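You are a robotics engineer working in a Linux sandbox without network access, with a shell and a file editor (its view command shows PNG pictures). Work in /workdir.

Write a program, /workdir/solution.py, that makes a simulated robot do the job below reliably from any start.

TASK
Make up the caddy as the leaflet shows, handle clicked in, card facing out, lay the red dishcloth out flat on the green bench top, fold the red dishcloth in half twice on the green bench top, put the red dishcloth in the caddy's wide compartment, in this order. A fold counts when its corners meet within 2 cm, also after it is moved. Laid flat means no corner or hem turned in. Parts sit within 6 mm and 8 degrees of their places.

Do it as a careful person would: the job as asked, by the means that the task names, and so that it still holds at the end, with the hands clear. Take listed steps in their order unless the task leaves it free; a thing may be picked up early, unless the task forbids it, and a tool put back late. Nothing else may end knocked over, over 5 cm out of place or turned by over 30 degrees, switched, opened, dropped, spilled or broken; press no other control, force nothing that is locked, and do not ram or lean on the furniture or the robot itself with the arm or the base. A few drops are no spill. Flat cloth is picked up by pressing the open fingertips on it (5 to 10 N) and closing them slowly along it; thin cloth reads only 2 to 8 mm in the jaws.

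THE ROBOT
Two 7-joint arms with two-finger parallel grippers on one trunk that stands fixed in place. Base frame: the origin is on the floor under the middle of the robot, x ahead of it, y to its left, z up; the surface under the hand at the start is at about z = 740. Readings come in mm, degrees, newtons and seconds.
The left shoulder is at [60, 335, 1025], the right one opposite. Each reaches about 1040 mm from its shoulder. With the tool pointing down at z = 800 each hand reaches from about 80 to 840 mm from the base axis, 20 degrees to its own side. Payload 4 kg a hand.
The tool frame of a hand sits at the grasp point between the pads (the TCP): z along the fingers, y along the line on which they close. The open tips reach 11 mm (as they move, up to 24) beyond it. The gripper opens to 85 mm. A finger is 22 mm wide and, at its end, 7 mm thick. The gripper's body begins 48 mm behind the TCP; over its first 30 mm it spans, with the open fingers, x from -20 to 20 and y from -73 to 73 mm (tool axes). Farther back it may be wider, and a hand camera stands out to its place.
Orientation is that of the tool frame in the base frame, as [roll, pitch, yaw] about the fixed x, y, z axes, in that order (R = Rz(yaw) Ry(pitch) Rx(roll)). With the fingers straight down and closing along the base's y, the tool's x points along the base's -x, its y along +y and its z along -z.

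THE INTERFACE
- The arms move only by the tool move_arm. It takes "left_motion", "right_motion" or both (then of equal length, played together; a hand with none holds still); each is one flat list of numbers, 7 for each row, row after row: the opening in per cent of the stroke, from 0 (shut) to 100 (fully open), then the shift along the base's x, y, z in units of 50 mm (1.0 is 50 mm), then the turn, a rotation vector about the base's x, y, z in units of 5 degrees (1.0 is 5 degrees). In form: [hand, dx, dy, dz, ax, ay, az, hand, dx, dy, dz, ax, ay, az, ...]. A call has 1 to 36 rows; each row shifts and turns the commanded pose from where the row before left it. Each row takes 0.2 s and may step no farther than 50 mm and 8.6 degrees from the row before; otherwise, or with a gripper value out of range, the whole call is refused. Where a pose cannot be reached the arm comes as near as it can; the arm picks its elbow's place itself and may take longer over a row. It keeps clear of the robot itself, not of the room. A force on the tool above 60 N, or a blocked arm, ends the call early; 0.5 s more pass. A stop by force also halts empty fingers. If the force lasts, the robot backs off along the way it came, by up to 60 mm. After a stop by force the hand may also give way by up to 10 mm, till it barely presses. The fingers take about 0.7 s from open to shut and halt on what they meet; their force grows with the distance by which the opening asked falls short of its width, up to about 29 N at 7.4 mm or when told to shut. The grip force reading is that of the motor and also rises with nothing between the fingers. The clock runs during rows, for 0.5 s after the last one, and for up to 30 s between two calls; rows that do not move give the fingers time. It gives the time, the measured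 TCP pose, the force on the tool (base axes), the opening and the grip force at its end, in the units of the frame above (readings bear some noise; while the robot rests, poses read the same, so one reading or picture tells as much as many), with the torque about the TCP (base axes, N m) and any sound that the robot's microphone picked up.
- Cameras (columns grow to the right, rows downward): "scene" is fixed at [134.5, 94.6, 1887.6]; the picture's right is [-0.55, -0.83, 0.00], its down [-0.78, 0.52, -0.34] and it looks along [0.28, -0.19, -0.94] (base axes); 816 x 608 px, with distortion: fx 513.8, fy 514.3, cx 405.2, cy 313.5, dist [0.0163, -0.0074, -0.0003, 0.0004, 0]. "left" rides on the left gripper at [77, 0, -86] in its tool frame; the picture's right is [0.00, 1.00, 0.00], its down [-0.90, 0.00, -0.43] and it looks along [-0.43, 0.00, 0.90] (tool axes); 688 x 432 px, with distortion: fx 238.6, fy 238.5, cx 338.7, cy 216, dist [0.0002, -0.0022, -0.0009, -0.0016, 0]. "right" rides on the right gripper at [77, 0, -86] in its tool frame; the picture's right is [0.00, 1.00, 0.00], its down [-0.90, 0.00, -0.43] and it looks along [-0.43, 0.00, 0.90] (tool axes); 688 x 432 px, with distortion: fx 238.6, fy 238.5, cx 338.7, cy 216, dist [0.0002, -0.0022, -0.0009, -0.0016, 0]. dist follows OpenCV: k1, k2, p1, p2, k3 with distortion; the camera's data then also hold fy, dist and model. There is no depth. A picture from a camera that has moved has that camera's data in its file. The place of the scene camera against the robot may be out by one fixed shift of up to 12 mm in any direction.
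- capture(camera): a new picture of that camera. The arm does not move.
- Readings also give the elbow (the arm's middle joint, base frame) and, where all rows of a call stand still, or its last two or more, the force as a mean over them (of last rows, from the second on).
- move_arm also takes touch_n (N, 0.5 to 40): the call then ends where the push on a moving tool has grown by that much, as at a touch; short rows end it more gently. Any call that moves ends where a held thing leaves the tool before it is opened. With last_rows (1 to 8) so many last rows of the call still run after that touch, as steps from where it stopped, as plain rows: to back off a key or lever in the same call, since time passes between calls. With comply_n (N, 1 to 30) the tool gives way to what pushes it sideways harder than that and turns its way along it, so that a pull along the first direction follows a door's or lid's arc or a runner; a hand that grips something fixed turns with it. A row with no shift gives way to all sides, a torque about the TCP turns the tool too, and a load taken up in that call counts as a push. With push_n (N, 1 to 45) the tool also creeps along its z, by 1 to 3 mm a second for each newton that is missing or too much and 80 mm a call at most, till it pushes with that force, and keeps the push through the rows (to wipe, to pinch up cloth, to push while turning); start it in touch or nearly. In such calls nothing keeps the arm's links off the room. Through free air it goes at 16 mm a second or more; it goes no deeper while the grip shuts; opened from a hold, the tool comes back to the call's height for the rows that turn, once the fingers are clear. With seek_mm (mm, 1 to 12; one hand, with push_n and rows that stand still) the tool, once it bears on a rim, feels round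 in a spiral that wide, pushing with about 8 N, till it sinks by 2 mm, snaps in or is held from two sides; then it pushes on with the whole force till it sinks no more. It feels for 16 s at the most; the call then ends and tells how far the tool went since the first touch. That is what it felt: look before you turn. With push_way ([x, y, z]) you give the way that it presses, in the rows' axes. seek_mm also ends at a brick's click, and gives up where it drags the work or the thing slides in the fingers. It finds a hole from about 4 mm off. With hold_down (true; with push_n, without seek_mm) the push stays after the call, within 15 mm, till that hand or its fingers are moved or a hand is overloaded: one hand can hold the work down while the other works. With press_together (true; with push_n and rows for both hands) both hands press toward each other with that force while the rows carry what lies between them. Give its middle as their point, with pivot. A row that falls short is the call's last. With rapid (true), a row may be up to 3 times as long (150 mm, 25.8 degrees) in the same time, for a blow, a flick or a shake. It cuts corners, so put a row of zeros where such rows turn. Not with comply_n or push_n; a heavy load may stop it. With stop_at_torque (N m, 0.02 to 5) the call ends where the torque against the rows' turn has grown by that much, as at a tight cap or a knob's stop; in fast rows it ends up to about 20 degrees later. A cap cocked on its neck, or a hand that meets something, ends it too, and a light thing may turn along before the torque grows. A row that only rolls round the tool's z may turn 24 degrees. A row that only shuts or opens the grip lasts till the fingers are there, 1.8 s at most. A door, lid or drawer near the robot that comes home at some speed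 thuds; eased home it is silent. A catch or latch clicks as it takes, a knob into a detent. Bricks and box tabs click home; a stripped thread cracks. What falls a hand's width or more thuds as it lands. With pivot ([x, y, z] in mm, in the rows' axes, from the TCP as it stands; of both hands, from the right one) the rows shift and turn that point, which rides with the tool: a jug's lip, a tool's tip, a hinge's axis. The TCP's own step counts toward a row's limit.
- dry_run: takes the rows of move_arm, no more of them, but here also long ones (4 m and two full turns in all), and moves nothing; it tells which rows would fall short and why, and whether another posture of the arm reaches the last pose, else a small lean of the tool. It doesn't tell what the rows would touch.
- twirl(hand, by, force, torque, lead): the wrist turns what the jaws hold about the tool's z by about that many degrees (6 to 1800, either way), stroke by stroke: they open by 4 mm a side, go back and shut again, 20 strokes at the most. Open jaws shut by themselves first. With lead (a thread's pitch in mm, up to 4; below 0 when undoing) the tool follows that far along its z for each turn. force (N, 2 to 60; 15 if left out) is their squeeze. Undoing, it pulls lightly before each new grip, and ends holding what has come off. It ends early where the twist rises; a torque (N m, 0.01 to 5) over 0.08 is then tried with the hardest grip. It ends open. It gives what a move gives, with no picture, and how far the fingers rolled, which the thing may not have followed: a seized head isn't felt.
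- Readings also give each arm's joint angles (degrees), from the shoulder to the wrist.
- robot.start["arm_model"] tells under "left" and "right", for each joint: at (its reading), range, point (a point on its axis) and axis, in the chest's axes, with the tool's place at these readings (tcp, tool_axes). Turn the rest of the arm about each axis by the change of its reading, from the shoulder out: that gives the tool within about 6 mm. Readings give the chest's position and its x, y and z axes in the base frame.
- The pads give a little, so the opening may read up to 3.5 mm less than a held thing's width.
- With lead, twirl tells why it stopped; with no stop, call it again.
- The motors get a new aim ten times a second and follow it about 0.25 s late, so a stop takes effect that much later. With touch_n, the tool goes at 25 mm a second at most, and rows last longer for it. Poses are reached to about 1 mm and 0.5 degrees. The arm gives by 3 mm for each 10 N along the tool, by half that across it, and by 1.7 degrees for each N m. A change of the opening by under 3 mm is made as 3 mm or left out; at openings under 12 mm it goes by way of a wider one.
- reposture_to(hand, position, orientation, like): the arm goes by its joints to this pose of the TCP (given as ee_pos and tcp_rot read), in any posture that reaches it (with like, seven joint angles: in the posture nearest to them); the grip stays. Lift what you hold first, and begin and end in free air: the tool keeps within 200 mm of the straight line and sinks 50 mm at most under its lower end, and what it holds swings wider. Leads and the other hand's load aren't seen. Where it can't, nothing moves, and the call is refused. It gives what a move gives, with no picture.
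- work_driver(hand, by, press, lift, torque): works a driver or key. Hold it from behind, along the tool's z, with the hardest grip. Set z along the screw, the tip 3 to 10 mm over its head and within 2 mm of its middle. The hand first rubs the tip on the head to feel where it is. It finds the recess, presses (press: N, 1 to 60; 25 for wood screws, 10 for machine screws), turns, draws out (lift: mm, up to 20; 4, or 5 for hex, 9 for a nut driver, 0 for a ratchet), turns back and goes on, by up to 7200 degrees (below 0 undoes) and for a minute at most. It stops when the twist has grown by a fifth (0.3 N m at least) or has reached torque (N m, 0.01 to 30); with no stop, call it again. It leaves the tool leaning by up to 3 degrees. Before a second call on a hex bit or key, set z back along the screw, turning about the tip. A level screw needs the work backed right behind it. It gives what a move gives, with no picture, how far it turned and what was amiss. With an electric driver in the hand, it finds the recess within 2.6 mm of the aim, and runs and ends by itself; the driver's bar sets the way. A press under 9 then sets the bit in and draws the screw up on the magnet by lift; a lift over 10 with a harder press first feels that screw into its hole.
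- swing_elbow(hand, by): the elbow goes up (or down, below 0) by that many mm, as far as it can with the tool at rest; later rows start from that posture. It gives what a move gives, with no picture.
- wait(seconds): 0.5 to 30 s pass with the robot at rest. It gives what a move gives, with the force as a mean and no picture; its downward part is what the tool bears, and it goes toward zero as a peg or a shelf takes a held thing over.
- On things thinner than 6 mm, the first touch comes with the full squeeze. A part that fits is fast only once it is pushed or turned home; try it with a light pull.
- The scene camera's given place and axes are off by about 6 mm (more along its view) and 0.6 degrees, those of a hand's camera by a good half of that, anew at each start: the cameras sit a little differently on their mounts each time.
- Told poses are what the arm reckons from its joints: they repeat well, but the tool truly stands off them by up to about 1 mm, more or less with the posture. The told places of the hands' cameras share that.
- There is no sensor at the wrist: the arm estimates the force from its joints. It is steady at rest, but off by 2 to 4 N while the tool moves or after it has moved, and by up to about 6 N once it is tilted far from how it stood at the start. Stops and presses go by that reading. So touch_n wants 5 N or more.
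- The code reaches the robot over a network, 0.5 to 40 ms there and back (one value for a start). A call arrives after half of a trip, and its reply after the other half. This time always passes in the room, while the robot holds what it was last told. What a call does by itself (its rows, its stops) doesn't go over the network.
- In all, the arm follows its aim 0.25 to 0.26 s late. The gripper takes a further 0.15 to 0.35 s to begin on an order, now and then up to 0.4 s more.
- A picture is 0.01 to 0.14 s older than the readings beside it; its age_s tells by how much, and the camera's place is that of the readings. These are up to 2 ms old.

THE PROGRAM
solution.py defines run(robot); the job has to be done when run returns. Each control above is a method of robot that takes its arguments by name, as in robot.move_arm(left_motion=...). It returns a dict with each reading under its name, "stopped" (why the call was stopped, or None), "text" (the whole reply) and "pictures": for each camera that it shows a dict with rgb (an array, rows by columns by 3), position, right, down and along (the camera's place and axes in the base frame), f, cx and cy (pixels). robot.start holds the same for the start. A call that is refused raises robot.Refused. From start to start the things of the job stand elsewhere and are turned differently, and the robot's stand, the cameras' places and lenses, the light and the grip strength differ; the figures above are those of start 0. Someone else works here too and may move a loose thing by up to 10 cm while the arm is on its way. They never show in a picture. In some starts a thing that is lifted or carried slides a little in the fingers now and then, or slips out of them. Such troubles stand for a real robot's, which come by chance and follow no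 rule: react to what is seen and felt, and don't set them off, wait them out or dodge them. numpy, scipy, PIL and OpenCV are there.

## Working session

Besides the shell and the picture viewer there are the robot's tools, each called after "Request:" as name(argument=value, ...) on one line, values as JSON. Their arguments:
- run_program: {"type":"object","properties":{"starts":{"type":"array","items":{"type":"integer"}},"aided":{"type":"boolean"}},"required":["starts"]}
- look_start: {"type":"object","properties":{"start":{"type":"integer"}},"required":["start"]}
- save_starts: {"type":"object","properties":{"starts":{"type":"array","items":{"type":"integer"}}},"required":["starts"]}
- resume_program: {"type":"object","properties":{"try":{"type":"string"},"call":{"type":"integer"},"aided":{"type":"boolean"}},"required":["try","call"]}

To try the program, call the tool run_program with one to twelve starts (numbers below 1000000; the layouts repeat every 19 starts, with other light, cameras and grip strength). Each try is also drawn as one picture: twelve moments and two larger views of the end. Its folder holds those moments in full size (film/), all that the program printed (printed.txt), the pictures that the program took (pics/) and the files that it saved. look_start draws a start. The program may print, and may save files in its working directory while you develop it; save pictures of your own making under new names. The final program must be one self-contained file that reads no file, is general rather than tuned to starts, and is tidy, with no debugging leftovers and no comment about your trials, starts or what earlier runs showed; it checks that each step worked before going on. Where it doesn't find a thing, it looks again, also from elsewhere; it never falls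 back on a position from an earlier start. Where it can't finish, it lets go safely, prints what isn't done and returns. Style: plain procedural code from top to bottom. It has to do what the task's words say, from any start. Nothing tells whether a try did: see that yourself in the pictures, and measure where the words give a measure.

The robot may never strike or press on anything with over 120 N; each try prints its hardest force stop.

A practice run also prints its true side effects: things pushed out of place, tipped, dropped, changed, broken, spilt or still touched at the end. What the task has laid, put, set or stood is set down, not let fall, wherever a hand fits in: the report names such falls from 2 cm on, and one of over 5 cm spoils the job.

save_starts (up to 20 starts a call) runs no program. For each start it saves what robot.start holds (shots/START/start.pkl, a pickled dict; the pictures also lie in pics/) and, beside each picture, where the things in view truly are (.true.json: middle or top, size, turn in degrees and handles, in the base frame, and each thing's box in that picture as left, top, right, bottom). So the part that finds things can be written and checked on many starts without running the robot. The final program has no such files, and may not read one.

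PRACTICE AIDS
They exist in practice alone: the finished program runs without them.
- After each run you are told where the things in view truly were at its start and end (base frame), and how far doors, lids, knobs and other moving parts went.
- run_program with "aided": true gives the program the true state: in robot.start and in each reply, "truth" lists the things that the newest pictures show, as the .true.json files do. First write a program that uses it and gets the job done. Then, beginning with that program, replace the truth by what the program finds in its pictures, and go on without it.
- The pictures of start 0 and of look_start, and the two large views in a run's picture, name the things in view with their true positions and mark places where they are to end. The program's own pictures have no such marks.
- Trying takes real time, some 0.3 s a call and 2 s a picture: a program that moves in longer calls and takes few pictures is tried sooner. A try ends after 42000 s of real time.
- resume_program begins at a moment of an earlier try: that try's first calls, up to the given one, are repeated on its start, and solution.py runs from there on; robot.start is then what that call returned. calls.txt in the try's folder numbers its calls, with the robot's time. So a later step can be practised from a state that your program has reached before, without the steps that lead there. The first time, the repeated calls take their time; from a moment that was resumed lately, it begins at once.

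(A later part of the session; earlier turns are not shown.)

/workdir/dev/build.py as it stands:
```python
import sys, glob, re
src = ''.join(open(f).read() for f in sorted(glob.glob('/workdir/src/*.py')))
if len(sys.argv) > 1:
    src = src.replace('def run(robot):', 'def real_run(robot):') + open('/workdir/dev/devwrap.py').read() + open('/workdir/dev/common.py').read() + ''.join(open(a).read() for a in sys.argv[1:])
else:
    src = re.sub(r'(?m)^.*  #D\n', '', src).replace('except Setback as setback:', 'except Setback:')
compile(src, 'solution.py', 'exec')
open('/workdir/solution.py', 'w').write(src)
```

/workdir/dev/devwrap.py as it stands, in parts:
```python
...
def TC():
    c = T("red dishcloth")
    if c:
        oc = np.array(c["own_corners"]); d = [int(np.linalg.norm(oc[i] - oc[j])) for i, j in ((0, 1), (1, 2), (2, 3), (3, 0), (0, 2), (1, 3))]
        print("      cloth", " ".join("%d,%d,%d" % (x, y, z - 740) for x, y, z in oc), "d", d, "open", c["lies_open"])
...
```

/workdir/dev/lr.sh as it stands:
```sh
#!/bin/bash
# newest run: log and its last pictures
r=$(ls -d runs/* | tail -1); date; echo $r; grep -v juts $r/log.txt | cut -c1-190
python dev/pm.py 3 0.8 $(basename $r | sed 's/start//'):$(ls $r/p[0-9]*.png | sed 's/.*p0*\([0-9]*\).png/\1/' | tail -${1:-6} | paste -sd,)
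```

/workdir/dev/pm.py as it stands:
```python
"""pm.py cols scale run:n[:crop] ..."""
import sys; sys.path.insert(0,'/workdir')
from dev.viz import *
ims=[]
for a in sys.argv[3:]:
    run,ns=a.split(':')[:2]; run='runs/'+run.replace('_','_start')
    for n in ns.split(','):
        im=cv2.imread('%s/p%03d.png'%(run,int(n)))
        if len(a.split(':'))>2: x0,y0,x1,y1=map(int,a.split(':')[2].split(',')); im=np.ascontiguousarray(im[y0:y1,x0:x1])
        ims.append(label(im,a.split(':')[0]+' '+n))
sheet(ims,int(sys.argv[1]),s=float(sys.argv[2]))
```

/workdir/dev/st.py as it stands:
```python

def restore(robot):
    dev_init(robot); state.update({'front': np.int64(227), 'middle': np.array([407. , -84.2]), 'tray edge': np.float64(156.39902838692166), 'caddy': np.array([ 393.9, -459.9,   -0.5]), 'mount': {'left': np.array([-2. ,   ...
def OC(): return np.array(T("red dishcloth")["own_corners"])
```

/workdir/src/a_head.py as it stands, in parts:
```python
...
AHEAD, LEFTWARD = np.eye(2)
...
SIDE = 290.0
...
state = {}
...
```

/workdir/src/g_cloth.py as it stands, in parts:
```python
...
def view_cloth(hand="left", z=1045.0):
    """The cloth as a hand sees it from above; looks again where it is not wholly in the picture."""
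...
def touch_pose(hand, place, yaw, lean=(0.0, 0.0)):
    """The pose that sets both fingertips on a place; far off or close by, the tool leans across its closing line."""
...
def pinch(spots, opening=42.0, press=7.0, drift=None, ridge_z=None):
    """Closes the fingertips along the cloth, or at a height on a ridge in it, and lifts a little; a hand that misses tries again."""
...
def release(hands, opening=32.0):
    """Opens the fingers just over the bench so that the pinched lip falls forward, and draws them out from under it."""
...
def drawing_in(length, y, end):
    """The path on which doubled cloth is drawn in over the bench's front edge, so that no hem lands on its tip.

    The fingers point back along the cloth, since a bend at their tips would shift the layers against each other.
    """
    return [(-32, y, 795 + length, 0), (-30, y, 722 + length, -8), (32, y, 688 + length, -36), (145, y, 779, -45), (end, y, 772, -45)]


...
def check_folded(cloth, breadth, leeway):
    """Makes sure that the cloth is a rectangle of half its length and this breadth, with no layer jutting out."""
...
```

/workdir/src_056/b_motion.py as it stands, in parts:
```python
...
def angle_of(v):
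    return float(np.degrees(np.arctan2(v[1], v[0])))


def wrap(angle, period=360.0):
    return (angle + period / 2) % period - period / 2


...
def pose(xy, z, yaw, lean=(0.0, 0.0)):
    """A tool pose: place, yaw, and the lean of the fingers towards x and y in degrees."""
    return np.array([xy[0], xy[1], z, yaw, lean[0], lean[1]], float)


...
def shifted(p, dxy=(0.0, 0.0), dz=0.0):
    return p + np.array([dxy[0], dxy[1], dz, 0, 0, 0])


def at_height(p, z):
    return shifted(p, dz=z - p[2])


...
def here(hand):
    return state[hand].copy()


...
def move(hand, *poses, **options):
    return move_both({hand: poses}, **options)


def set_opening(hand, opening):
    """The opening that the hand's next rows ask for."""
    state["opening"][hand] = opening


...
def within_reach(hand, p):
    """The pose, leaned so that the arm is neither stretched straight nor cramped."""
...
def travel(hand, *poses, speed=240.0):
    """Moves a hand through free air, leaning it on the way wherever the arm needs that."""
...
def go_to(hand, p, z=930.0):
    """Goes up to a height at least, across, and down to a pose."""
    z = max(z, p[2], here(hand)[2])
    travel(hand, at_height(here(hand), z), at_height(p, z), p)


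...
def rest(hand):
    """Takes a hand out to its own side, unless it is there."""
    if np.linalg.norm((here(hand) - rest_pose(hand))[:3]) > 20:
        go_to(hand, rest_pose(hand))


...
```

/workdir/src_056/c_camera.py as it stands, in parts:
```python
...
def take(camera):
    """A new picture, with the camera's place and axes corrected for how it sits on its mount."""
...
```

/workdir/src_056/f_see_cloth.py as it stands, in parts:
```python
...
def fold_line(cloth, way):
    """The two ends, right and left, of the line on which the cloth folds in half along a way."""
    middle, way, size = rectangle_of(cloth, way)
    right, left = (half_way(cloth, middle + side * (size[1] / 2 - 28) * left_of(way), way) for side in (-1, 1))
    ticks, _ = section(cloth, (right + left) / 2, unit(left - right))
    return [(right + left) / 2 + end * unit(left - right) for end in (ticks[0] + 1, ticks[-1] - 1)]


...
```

```bash
cd /workdir && cat dev/f3.py; python dev/f3.py 056
```

```text
"""fold-2 rows vs outcome"""
import sys,glob; sys.path.insert(0,'/workdir')
from dev.viz import *
np.set_printoptions(precision=0,suppress=True,linewidth=200)
oc=lambda r: np.array(tr(r,'red dishcloth')['own_corners'])
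for run in sys.argv[1:]:
  for d in sorted(glob.glob('/workdir/runs/%s_start*'%run)):
    R=recs(d); top=None
    for k,r in enumerate(R):
        if r['call']!='move_arm' or 'slide_fingers' not in r['who'] or 'pinch' not in r['who']: continue
        if 'fold_first' in r['who']: top=np.argsort(oc(R[k-3])[:,0])[:2]
        if 'fold_second' in r['who']:
            c=[q for q in R[k:k+9] if 'carry' in q['who'] and q['call']=='move_arm']
            if len(c)<3: continue
            p=R[k-1]; near='left' if p['left_ee_pos'][0]<p['right_ee_pos'][0] else 'right'; far='left' if near=='right' else 'right'
            a,b,h,l=oc(R[k-3]),oc(r),oc(c[1]),oc(c[2])
            n,f=np.array(p[near+'_ee_pos'][:2]),np.array(p[far+'_ee_pos'][:2]); u=(f-n)/np.linalg.norm(f-n); v=np.array([-u[1],u[0]])
            s=(a[:,:2]-n)@v; t=(a[:,:2]-n)@u
            order=sorted(range(4),key=lambda i:(i not in top, s[i]))
            z=np.clip(a[:,2]-741-2*np.isin(range(4),top),0,14); curl=14.5-np.sqrt(14.5**2-z**2)
            sp=max(np.linalg.norm(l[i]-l[j]) for i in range(4) for j in range(4))
            print(run,d[-2:],near[0],'TR TL LR LL: dist',(abs(s))[order],'z',(a[:,2]-741)[order],'along',t[order],'moved',(abs(s)-abs((b[:,:2]-n)@v))[order],'hang',(c[1][near+'_ee_pos'][2]-h[:,2])[order],'w %.1f %.1f'%(r[near+'_width'],c[1][near+'_width']),'x',(l[:,0]-l[:,0].mean())[order],'y',(l[:,1]-l[:,1].mean())[order],'%.0f'%sp)
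056 67 r TR TL LR LL: dist [131. 128. 135. 124.] z [2. 3. 0. 0.] along [ -8. -13.  -9. -16.] moved [10.  7.  8.  6.] hang [144. 143. 149. 143.] w 12.8 4.9 x [ 3.  1. -4.  1.] y [ -2.   5. -11.   7.] 19
056 67 r TR TL LR LL: dist [130. 129. 125. 138.] z [1. 2. 0. 0.] along [-14.  -5. -15.  -6.] moved [11.  1.  6. -2.] hang [148. 153. 152. 182.] w 4.3 4.1 x [  8.   6.   8. -22.] y [  4. -14.   4.   5.] 35
056 67 r TR TL LR LL: dist [130. 127. 134. 126.] z [2. 2. 0. 0.] along [-10. -15. -12. -17.] moved [-2. 20. -3.  8.] hang [157. 135. 159. 152.] w 4.1 4.1 x [ -6.  22. -22.   6.] y [-4. -6.  6.  4.] 46
056 69 r TR TL LR LL: dist [127. 128. 125. 132.] z [2. 2. 0. 0.] along [-12.  -4. -12. -10.] moved [16.  3. 15.  1.] hang [139. 152. 168. 197.] w 10.5 9.9 x [ 28.  12.  -6. -34.] y [-20. -28.  19.  30.] 80
056 69 r TR TL LR LL: dist [124. 130. 132. 127.] z [10.  1.  0.  0.] along [ -8. -15. -10. -16.] moved [ 7. -3. -0. -3.] hang [146. 159. 177. 175.] w 10.8 9.9 x [ 18.   6. -11. -12.] y [-16. -10.  10.  16.] 44
056 69 r TR TL LR LL: dist [131. 131. 133. 128.] z [6. 6. 0. 0.] along [  2.  -9.   1. -13.] moved [12.  9.  2.  7.] hang [145. 145. 168. 150.] w 4.3 4.3 x [  9.   7. -16.   0.] y [  5. -19.  29. -14.] 53
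056 70 r TR TL LR LL: dist [131. 127. 139. 119.] z [2. 2. 0. 1.] along [ -0. -13.   0. -15.] moved [16.  7. 22.  4.] hang [141. 147. 152. 148.] w 3.6 3.6 x [ 6. -1. -4. -2.] y [ 0. -6.  5.  0.] 12
056 71 r TR TL LR LL: dist [122. 121. 126. 125.] z [2. 2. 0. 0.] along [  3. -11. -10. -11.] moved [ 8. 11.  9.  9.] hang [140. 137. 147. 149.] w 4.4 4.0 x [ 1.  6. -2. -5.] y [ 4. -5.  0.  1.] 13
056 72 r TR TL LR LL: dist [131. 130. 132. 130.] z [4. 2. 3. 0.] along [ -4. -16.  -7. -17.] moved [13.  8. 13.  9.] hang [145. 149. 148. 152.] w 4.9 4.9 x [ 5. -2.  1. -5.] y [ 2. -3.  1. -1.] 11
056 73 r TR TL LR LL: dist [130. 122. 130. 125.] z [1. 9. 0. 1.] along [-14. -10. -12. -12.] moved [14.  6. 10.  6.] hang [140. 146. 149. 150.] w 4.8 4.8 x [ 8.  0. -3. -5.] y [-3. -4.  6.  0.] 16
056 73 r TR TL LR LL: dist [119. 124. 132. 122.] z [17.  3. 11.  0.] along [ 10. -12.   5. -14.] moved [ 9.  9. -2.  6.] hang [139. 142. 173. 148.] w 3.2 3.2 x [  4.  11. -21.   7.] y [-16.   4.   6.   6.] 33
056 73 r TR TL LR LL: dist [125. 122. 120. 132.] z [14.  2.  9.  0.] along [-15.  -8. -12.  -8.] moved [3. 6. 2. 6.] hang [159. 134. 154. 151.] w 6.4 3.5 x [ 91. -15. -49. -28.] y [ 34. -26.  14. -22.] 141
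056 74 r TR TL LR LL: dist [127. 126. 127. 124.] z [2. 2. 0. 0.] along [ -9. -15.  -9. -14.] moved [12.  5. 12.  5.] hang [145. 146. 149. 149.] w 5.5 5.3 x [ 3. -2.  1. -3.] y [ 3. -5.  3. -1.] 10
056 75 r TR TL LR LL: dist [125. 122. 126. 133.] z [1. 2. 0. 2.] along [-14. -11. -13. -13.] moved [22. -1. 21. -1.] hang [134. 152. 137. 165.] w 4.0 4.0 x [ 17.  -8.  13. -21.] y [-0. -0.  2. -0.] 38
056 75 r TR TL LR LL: dist [124. 127. 129. 123.] z [2. 2. 0. 0.] along [ -7. -10.  -9. -11.] moved [10. 16.  4.  2.] hang [142. 146. 159. 178.] w 2.8 2.4 x [ 19.  17. -15. -20.] y [-30. -43.  58.  16.] 106
056 76 r TR TL LR LL: dist [127. 131. 126. 136.] z [2. 2. 0. 0.] along [-15.  -4. -15.  -8.] moved [21. -3. 14. -4.] hang [135. 159. 148. 180.] w 3.6 3.6 x [ 21.  -6.   8. -23.] y [-3. -3.  5.  2.] 44
056 76 r TR TL LR LL: dist [131. 130. 127. 135.] z [3. 4. 3. 4.] along [ -6.  -8. -12.  -8.] moved [14. -5.  8. -6.] hang [140. 161. 150. 176.] w 4.8 3.6 x [ 18.  -8.   8. -18.] y [-7.  6. -2.  3.] 37
056 76 r TR TL LR LL: dist [133. 130. 131. 128.] z [2. 1. 0. 0.] along [ -3. -12.  -8. -14.] moved [13. 15. 11.  3.] hang [150. 151. 153. 179.] w 3.2 2.8 x [ 10.   8.   7. -24.] y [  2. -19.   0.  16.] 47
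056 77 r TR TL LR LL: dist [126. 124. 135. 124.] z [4. 2. 0. 0.] along [-10.  -9. -13. -14.] moved [ 3. 20.  4. 19.] hang [154. 130. 165. 133.] w 5.2 4.8 x [-10.  15. -16.  12.] y [ 3. -1.  0. -2.] 31
056 77 r TR TL LR LL: dist [130. 126. 135. 125.] z [ 2. 15.  0.  0.] along [ -6. -12. -10. -13.] moved [12. 11.  0.  5.] hang [140. 141. 173. 149.] w 4.0 4.0 x [ 12.   9. -22.   1.] y [ -4. -10.  18.  -4.] 43
056 77 r TR TL LR LL: dist [126. 128. 136. 125.] z [ 2. 16.  0.  1.] along [ -6.  -9. -12.  -8.] moved [10. 12. -1.  6.] hang [136. 138. 168. 147.] w 4.8 4.4 x [  9.  11. -22.   3.] y [  2. -18.  24.  -8.] 53
056 78 r TR TL LR LL: dist [126. 126. 127. 129.] z [11.  2.  0.  0.] along [ -6.  -8. -11. -10.] moved [12. 10.  8. 10.] hang [139. 141. 151. 152.] w 4.8 4.8 x [ 5.  4. -4. -4.] y [ 0. -2.  2. -0.] 10
```

```bash
cd /workdir && python dev/f3.py 042 044 | sed 's/TR TL LR LL: //; s/\.//g' | cut -c1-200; cat dev/e33.py; ls -d runs/* | wc -l; df -h /workdir | tail -1
```

```text
042 31 r dist [146 146 149 147] z [7 2 5 0] along [-20 -20 -22 -22] moved [29 35 30 34] hang [137 140 145 149] w 65 51 x [ 5 -1  1 -6] y [ 0  1 -2  1] 11
042 33 r dist [148 149 145 151] z [4 7 0 6] along [-18 -15 -20 -17] moved [41 32 36 28] hang [139 144 156 159] w 36 36 x [11  5 -8 -9] y [-8 -1  5  5] 26
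042 33 r dist [147 147 152 143] z [3 7 2 0] along [-12 -20 -16 -23] moved [29 45 29 33] hang [141 137 154 139] w 40 40 x [  4   2 -10   4] y [ 4 -6  8 -4] 20
042 34 r dist [150 147 154 142] z [9 1 1 1] along [-13 -20 -17 -22] moved [35 37 29 29] hang [137 138 157 140] w 40 40 x [  5   2 -11   3] y [ 2 -5  4 -2] 17
042 35 r dist [146 148 149 147] z [2 1 0 0] along [-15 -22 -21 -11] moved [33 28 34 27] hang [138 140 142 143] w 44 44 x [ 2 -3  2 -2] y [ 2 -4 -2  2] 9
042 36 r dist [146 147 152 143] z [2 3 0 2] along [-19 -19 -21 -23] moved [37 27 29 25] hang [141 143 161 143] w 55 47 x [  5   4 -12   3] y [ 2 -4  8 -6] 21
042 37 r dist [149 146 145 152] z [1 2 0 0] along [-24 -17 -25 -22] moved [29 31 30 25] hang [140 131 143 143] w 38 35 x [ 3  2  1 -6] y [-2 -1  6 -3] 12
042 38 r dist [147 149 146 149] z [7 3 3 0] along [ -2 -19 -15 -18] moved [34 43 33 40] hang [134 135 141 146] w 40 40 x [ 4 -1  1 -4] y [ 3 -2 -5  5] 11
042 39 r dist [146 150 144 152] z [2 2 0 0] along [-25 -18 -25 -20] moved [28 32 26 32] hang [137 134 146 162] w 65 48 x [ 11   1   3 -16] y [-9  1 -3 10] 33
042 40 r dist [147 142 146 149] z [5 6 0 3] along [-18 -21 -21 -22] moved [33 31 34 31] hang [138 133 145 147] w 49 41 x [ 4  6 -0 -9] y [ 0 -2  0  2] 16
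042 41 r dist [150 146 152 141] z [ 3 10  0  5] along [-19 -20 -21 -22] moved [40 27 30 26] hang [130 137 141 136] w 35 35 x [12 -6 -2 -5] y [-6  2 -4  6] 22
042 42 r dist [149 149 144 151] z [2 2 0 0] along [-22 -20 -22 -21] moved [30 34 30 33] hang [140 141 143 144] w 41 41 x [ 2 -2  2 -2] y [-4  3  1  0] 9
044 55 r dist [149 148 149 143] z [ 6 10  0  2] along [-15 -21 -16 -24] moved [33 28 32 26] hang [143 141 145 141] w 43 41 x [-0  1 -0 -0] y [ 2 -3  0  0] 14
044 56 r dist [150 147 153 142] z [3 8 0 5] along [-14 -25 -12 -27] moved [34 25 31 23] hang [140 142 157 143] w 48 44 x [  4   2 -10   2] y [  5 -11  13  -8] 27
044 56 r dist [147 148 147 142] z [ 3 13  0 12] along [-16 -17 -16 -19] moved [30 43 26 32] hang [130 141 141 139] w 44 40 x [ 9 -3 -3 -3] y [-4  1 -2  4] 21
044 58 r dist [147 148 153 142] z [2 6 0 2] along [-12 -24 -11 -25] moved [30 28 27 25] hang [139 138 159 140] w 40 40 x [  6   2 -12   3] y [-9  5 -4  8] 20
044 58 r dist [142 149 142 153] z [3 5 2 0] along [ -4 -14 -28 -15] moved [33 32 33 22] hang [129 141 130 157] w 72 44 x [ 79 -25 -15 -40] y [-2 -0 -6  9] 120
044 58 r dist [143 149 145 151] z [8 2 0 0] along [-20 -19 -22 -22] moved [29 30 22 23] hang [136 139 156 173] w 29 29 x [ 25  18 -22 -20] y [-29 -30  34  26] 79
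044 58 r dist [147 142 151 146] z [7 5 0 0] along [-14 -19 -17 -21] moved [31 43 31 30] hang [139 136 145 144] w 48 48 x [ 2  0  0 -4] y [ 1  0 -2  0] 8
044 59 r dist [152 144 151 146] z [1 7 0 0] along [-19 -18 -19 -21] moved [35 30 34 29] hang [139 139 143 143] w 48 45 x [ 5 -3  3 -6] y [-4  3 -1  1] 13
044 61 r dist [152 146 147 148] z [1 2 0 0] along [-17 -20 -18 -23] moved [34 31 33 30] hang [139 139 142 145] w 40 40 x [ 3 -3  1 -2] y [-2  3  0 -1] 9
044 62 r dist [146 148 151 144] z [9 1 4 0] along [-19 -20 -23 -22] moved [31 29 27 28] hang [136 138 158 138] w 45 45 x [  4   4 -14   6] y [ 0 -6 10 -6] 25
044 63 r dist [126 133 131 130] z [2 3 0 0] along [-28 -29 -32 -29] moved [-2  1 -3  2] hang [155 157 166 163] w 29 29 x [ 3  1 -3 -2] y [-6 -0 -3 10] 17
044 63 r dist [148 145 151 144] z [2 2 0 2] along [-18 -19 -20 -22] moved [33 28 29 29] hang [141 138 163 142] w 115 47 x [  4   7 -15   3] y [-1 -5 12 -7] 28
044 63 r dist [144 134 147 133] z [3 2 2 0] along [-16 -25 -17 -25] moved [36 33 29 30] hang [140 126 178 164] w 108 104 x [ 16  30 -31 -16] y [-26 -38  47  18] 105
044 63 r dist [144 141 139 155] z [15 19  0  1] along [-16 -13 -26 -20] moved [31 29 31 27] hang [134 129 143 153] w 115 43 x [  1  10  -1 -10] y [ 0  2 -4  0] 28
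044 63 r dist [142 142 142  87] z [5 1 0 0] along [ -5 -21  -8  10] moved [39 29 37 21] hang [128 138 131 151] w 50 47 x [  9  -1   9 -16] y [ -5 -11  -9  26] 43
044 64 r dist [149 141 144 151] z [3 2 0 0] along [-19 -18 -21 -19] moved [32 31 32 31] hang [140 123 145 139] w 44 44 x [  8  10   6 -24] y [-10  -3  -8  22] 46
044 64 r dist [143 149 150 143] z [2 4 0 0] along [-15 -18 -17 -18] moved [24 27 25 25] hang [134 142 159 141] w 127 40 x [  5   5 -15   5] y [-2 -8 16 -6] 31
044 64 r dist [142 144 151 142] z [17 11  0  5] along [ -8 -24 -19 -21] moved [33 25 29 25] hang [130 138 144 137] w 60 40 x [ 3  0 -1 -2] y [ 0 -2 -1  3] 16
044 66 r dist [147 148 151 144] z [2 2 0 0] along [-20 -23 -21 -23] moved [34 29 26 28] hang [135 140 155 138] w 45 45 x [  9   0 -12   3] y [-9  6 -5  9] 21
044 66 r dist [149 148 152 144] z [2 4 0 0] along [-10 -22 -14 -24] moved [33 44 30 32] hang [142 124 159 143] w 45 40 x [  1  17 -15  -2] y [  6 -16  10  -0] 42
044 66 r dist [148 145 147 148] z [2 2 0 0] along [-14 -19 -12 -21] moved [38 28 35 27] hang [137 138 145 144] w 48 48 x [ 3  0 -1 -3] y [-2  4  2 -2] 8
def side_look():
    c = OC(); x = c[:, 0].mean() + 135; y = c[:, 1].mean() + 145
    set_opening("left", 85)
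    go_to("left", pose([x, y + 30], 800, 270, (0, -40))); take("left")
    move("left", shifted(here("left"), dz=120))
def dev_main(robot):
    global fold_line, slide_fingers
    restore(robot)
    inner = fold_line
    fold_line = lambda cloth, way: [p + SHIFT * LEFTWARD for p in inner(cloth, way)]
    cloth = fold_second(view_cloth(z=1000), 30)
    side_look()
    inner2 = slide_fingers
    def slide_fingers(hands, *a, **k):
        take("left"); inner2(hands, *a, **k); take("left"); take("right")
    stow(cloth); print("DONE"); TC()
SHIFT = -3
154
/dev/vda        252G  6.5G   75G   8% /
```

```bash
cd /workdir
cat > dev/e35.py <<'EOF'
def side(z=850):
    set_opening("right", 85)
    go_to("right", pose([here("left")[0], here("left")[1] - 290], z, 90, (0, 60))); take("right")
def dev_main(robot):
    restore(robot)
    cloth = view_cloth(z=1000); TC()
    a, b = fold_line(cloth, -LEFTWARD)
    turn = wrap(angle_of(b - a), 180)
    hand = "left"
    pinch({hand: touch_pose(hand, (a + b) / 2, 180 + turn)}, OPEN, 6)
    take("left"); side(830)
    travel(hand, at_height(here(hand), 830), speed=120); take("right"); TC()
    travel(hand, at_height(here(hand), 920), speed=120); take("right"); TC()
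    path = drawing_in(105, 25, max(180, 440 - state["front"]))
    st = [within_reach(hand, pose((state["front"] + x, y), z, 270, lean * AHEAD)) for x, y, z, lean in path]
    travel(hand, pose(here(hand), 920, 270)); take("right"); TC()
    travel("right", shifted(here("right"), dz=100)); rest("right")
    move(hand, st[0], speed=180); TC()
    move(hand, *st[1:], speed=140); TC(); side(830)
    release([hand]); take("right"); TC()
    travel("right", shifted(here("right"), dz=100))
    state["cloth"] = np.array([state["front"] + path[-1][0] - 60, path[-1][1]])
    check_folded(view_cloth(z=1000), SIDE / 2, 30)
OPEN = 68
EOF
python dev/build.py dev/st.py dev/e35.py
```

```text
(no output)
```

Request:
resume_program(try="044_start58", call=251, aided=true)

```text
start 58: the program ran to its end; ended at 509 s after 30 calls; force stops 0; side effects: none; picture: runs/057_start58/film.png
truly, at the start (base frame, mm): teal caddy middle [415.0, -329.0, 760.0], turned -100.0 degrees; white caddy insert middle [430.0, 270.0, 771.0], turned 0.0 degrees; dish gel bottle middle [329.0, 342.0, 810.0], turned -90.0 degrees; scouring powder tub middle [330.0, 270.0, 796.0], turned -90.0 degrees; pot brush middle [330.0, 198.0, 790.0], turned -90.0 degrees; combo price card middle [262.0, 320.0, 773.0], turned -90.0 degrees; green scouring pad middle [262.0, 208.0, 771.0], turned -90.0 degrees; teal caddy handle middle [495.0, 271.0, 811.0], turned 0.0 degrees; red dishcloth middle [467.0, 36.0, 757.0], its own corners [[432.0, 108.0, 742.0], [371.0, -2.0, 750.0], [437.0, -30.0, 765.0], [591.0, 84.0, 741.0]], 32% lying open; green bench top top [620.0, -35.0, 740.0], turned 90.0 degrees; caddy's wide compartment top [395.0, -377.0, 744.0], turned -100.0 degrees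; caddy parts tray middle [380.0, 270.0, 755.0], turned -90.0 degrees; caddy leaflet middle [739.0, -46.0, 873.0], turned -105.0 degrees
truly, at the end (base frame, mm): teal caddy middle [392.0, -448.0, 760.0], turned 0.0 degrees; white caddy insert middle [284.0, -460.0, 769.0], turned 0.0 degrees; dish gel bottle middle [277.0, -525.0, 808.0], turned 0.0 degrees; scouring powder tub middle [277.0, -461.0, 794.0], turned 0.0 degrees; pot brush middle [277.0, -395.0, 788.0], turned -1.0 degrees; combo price card middle [443.0, -569.0, 779.0], turned 0.0 degrees; green scouring pad middle [443.0, -340.0, 777.0], turned -1.0 degrees; teal caddy handle middle [334.0, -459.0, 809.0], turned 0.0 degrees; red dishcloth middle [380.0, 27.0, 744.0], its own corners [[309.0, -45.0, 747.0], [310.0, -34.0, 741.0], [295.0, -21.0, 741.0], [308.0, -43.0, 745.0]], 27% lying open; green bench top top [620.0, -35.0, 740.0], turned 90.0 degrees; caddy's wide compartment top [442.0, -460.0, 744.0], turned 0.0 degrees; caddy parts tray middle [379.0, 270.0, 755.0], turned -90.0 degrees; caddy leaflet middle [740.0, -46.0, 873.0], turned -105.0 degrees
```

```bash
cd /workdir && bash dev/lr.sh 9
```

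```text
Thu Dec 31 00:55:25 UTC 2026
runs/057_start58
[2 460.9]    see: area 0.53 whole ['0:3/f3', '0:145/f2', '2:142/f6', '2:1/f6'] open 0.52
[2 460.9]       cloth 336,137,7 336,-158,3 337,-164,1 335,131,3 d [295, 6, 295, 7, 301, 289] open 0.52
[7 471.4] pinch [('left', array([403.4, -13.9, 766.2, 177.7,   0.3,  -0.1]), 3.6)]
[7 471.4]       cloth 339,108,8 350,-135,3 351,-142,1 337,103,3 d [243, 7, 245, 7, 250, 238] open 0.4
[8 472.3]    lifted [3.6]
[13 478.1]       cloth 341,80,8 352,-103,3 353,-109,1 339,74,3 d [183, 6, 183, 8, 189, 177] open 0.3
[15 479.7]       cloth 333,-3,40 354,-49,37 365,-16,22 339,-3,37 d [50, 37, 32, 6, 38, 48] open 0.08
[17 482.6]       cloth 398,-82,39 435,-57,34 401,-46,20 396,-75,34 d [44, 38, 32, 8, 40, 42] open 0.08
[20 488.9]       cloth 203,-42,19 240,-11,16 203,-4,0 202,-34,14 d [48, 40, 33, 9, 42, 44] open 0.08
[21 492.4]       cloth 306,-47,6 308,-34,1 293,-22,1 306,-43,4 d [14, 19, 24, 4, 28, 9] open 0.26
[26 500.7]       cloth 309,-45,7 310,-34,1 295,-21,1 308,-43,5 d [12, 19, 25, 3, 28, 10] open 0.27
[30 508.6]    see: area 0.28 whole ['2:144/f12', '1:194/f8', '1:141/f5'] open 0.27
[30 508.6] FOLDED [162.2 162.8] 1.13 jut 14.3
[30 508.6]       cloth 309,-45,7 310,-34,1 295,-21,1 308,-43,5 d [12, 19, 25, 3, 28, 10] open 0.27
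```

View /workdir/pics/a.png

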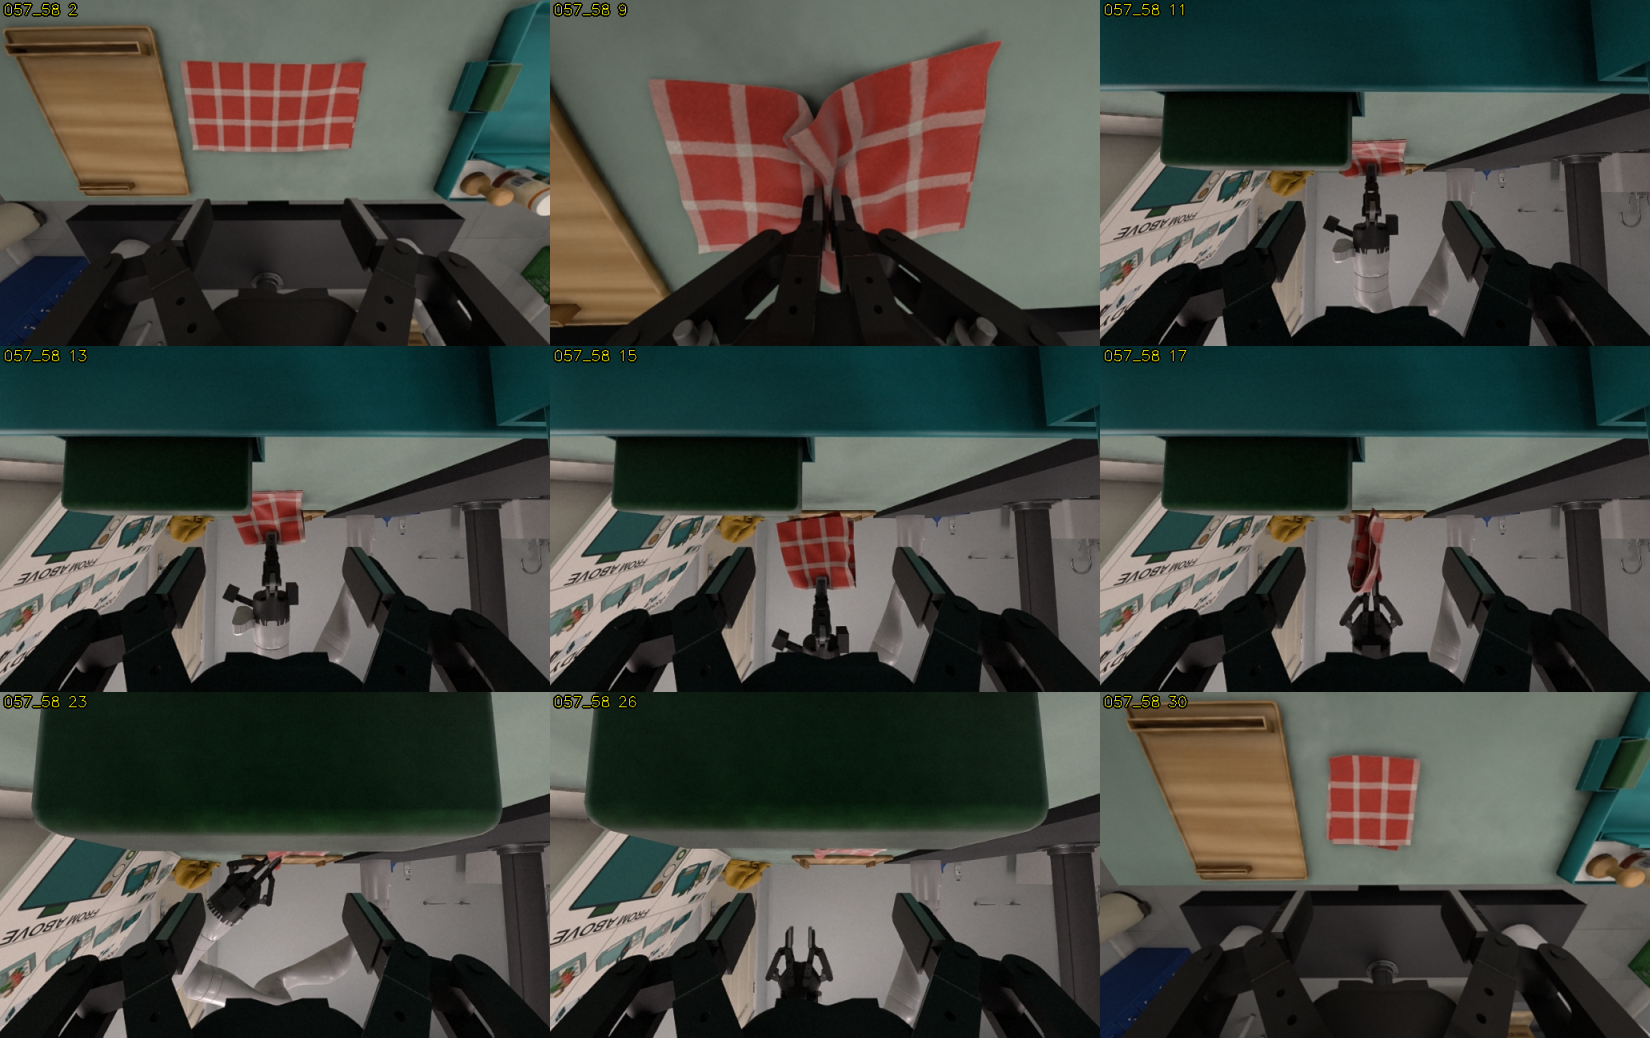

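```bash
cd /workdir; for s in 67 69 70 71 72 73 74 75 76 77 78; do echo -n "056_$s:$(( $(grep -m1 '] ridge' runs/056_start$s/log.txt | sed 's/^\[\([0-9]*\) .*/\1/') + 1 )) "; done; cat dev/pm.py
```

```text
056_67:295 056_69:259 056_70:312 056_71:331 056_72:262 056_73:274 056_74:324 056_75:264 056_76:261 056_77:324 056_78:306 """pm.py cols scale run:n[:crop] ..."""
import sys; sys.path.insert(0,'/workdir')
from dev.viz import *
ims=[]
for a in sys.argv[3:]:
    run,ns=a.split(':')[:2]; run='runs/'+run.replace('_','_start')
    for n in ns.split(','):
        im=cv2.imread('%s/p%03d.png'%(run,int(n)))
        if len(a.split(':'))>2: x0,y0,x1,y1=map(int,a.split(':')[2].split(',')); im=np.ascontiguousarray(im[y0:y1,x0:x1])
        ims.append(label(im,a.split(':')[0]+' '+n))
sheet(ims,int(sys.argv[1]),s=float(sys.argv[2]))
```

```bash
cd /workdir && C=150,0,550,330; python dev/pm.py 4 1.1 056_70:312:$C 056_71:331:$C 056_72:262:$C 056_73:274:$C 056_74:324:$C 056_78:306:$C 056_67:295:$C 056_69:259:$C 056_75:264:$C 056_76:261:$C 056_77:324:$C
```

```text
(no output)
```

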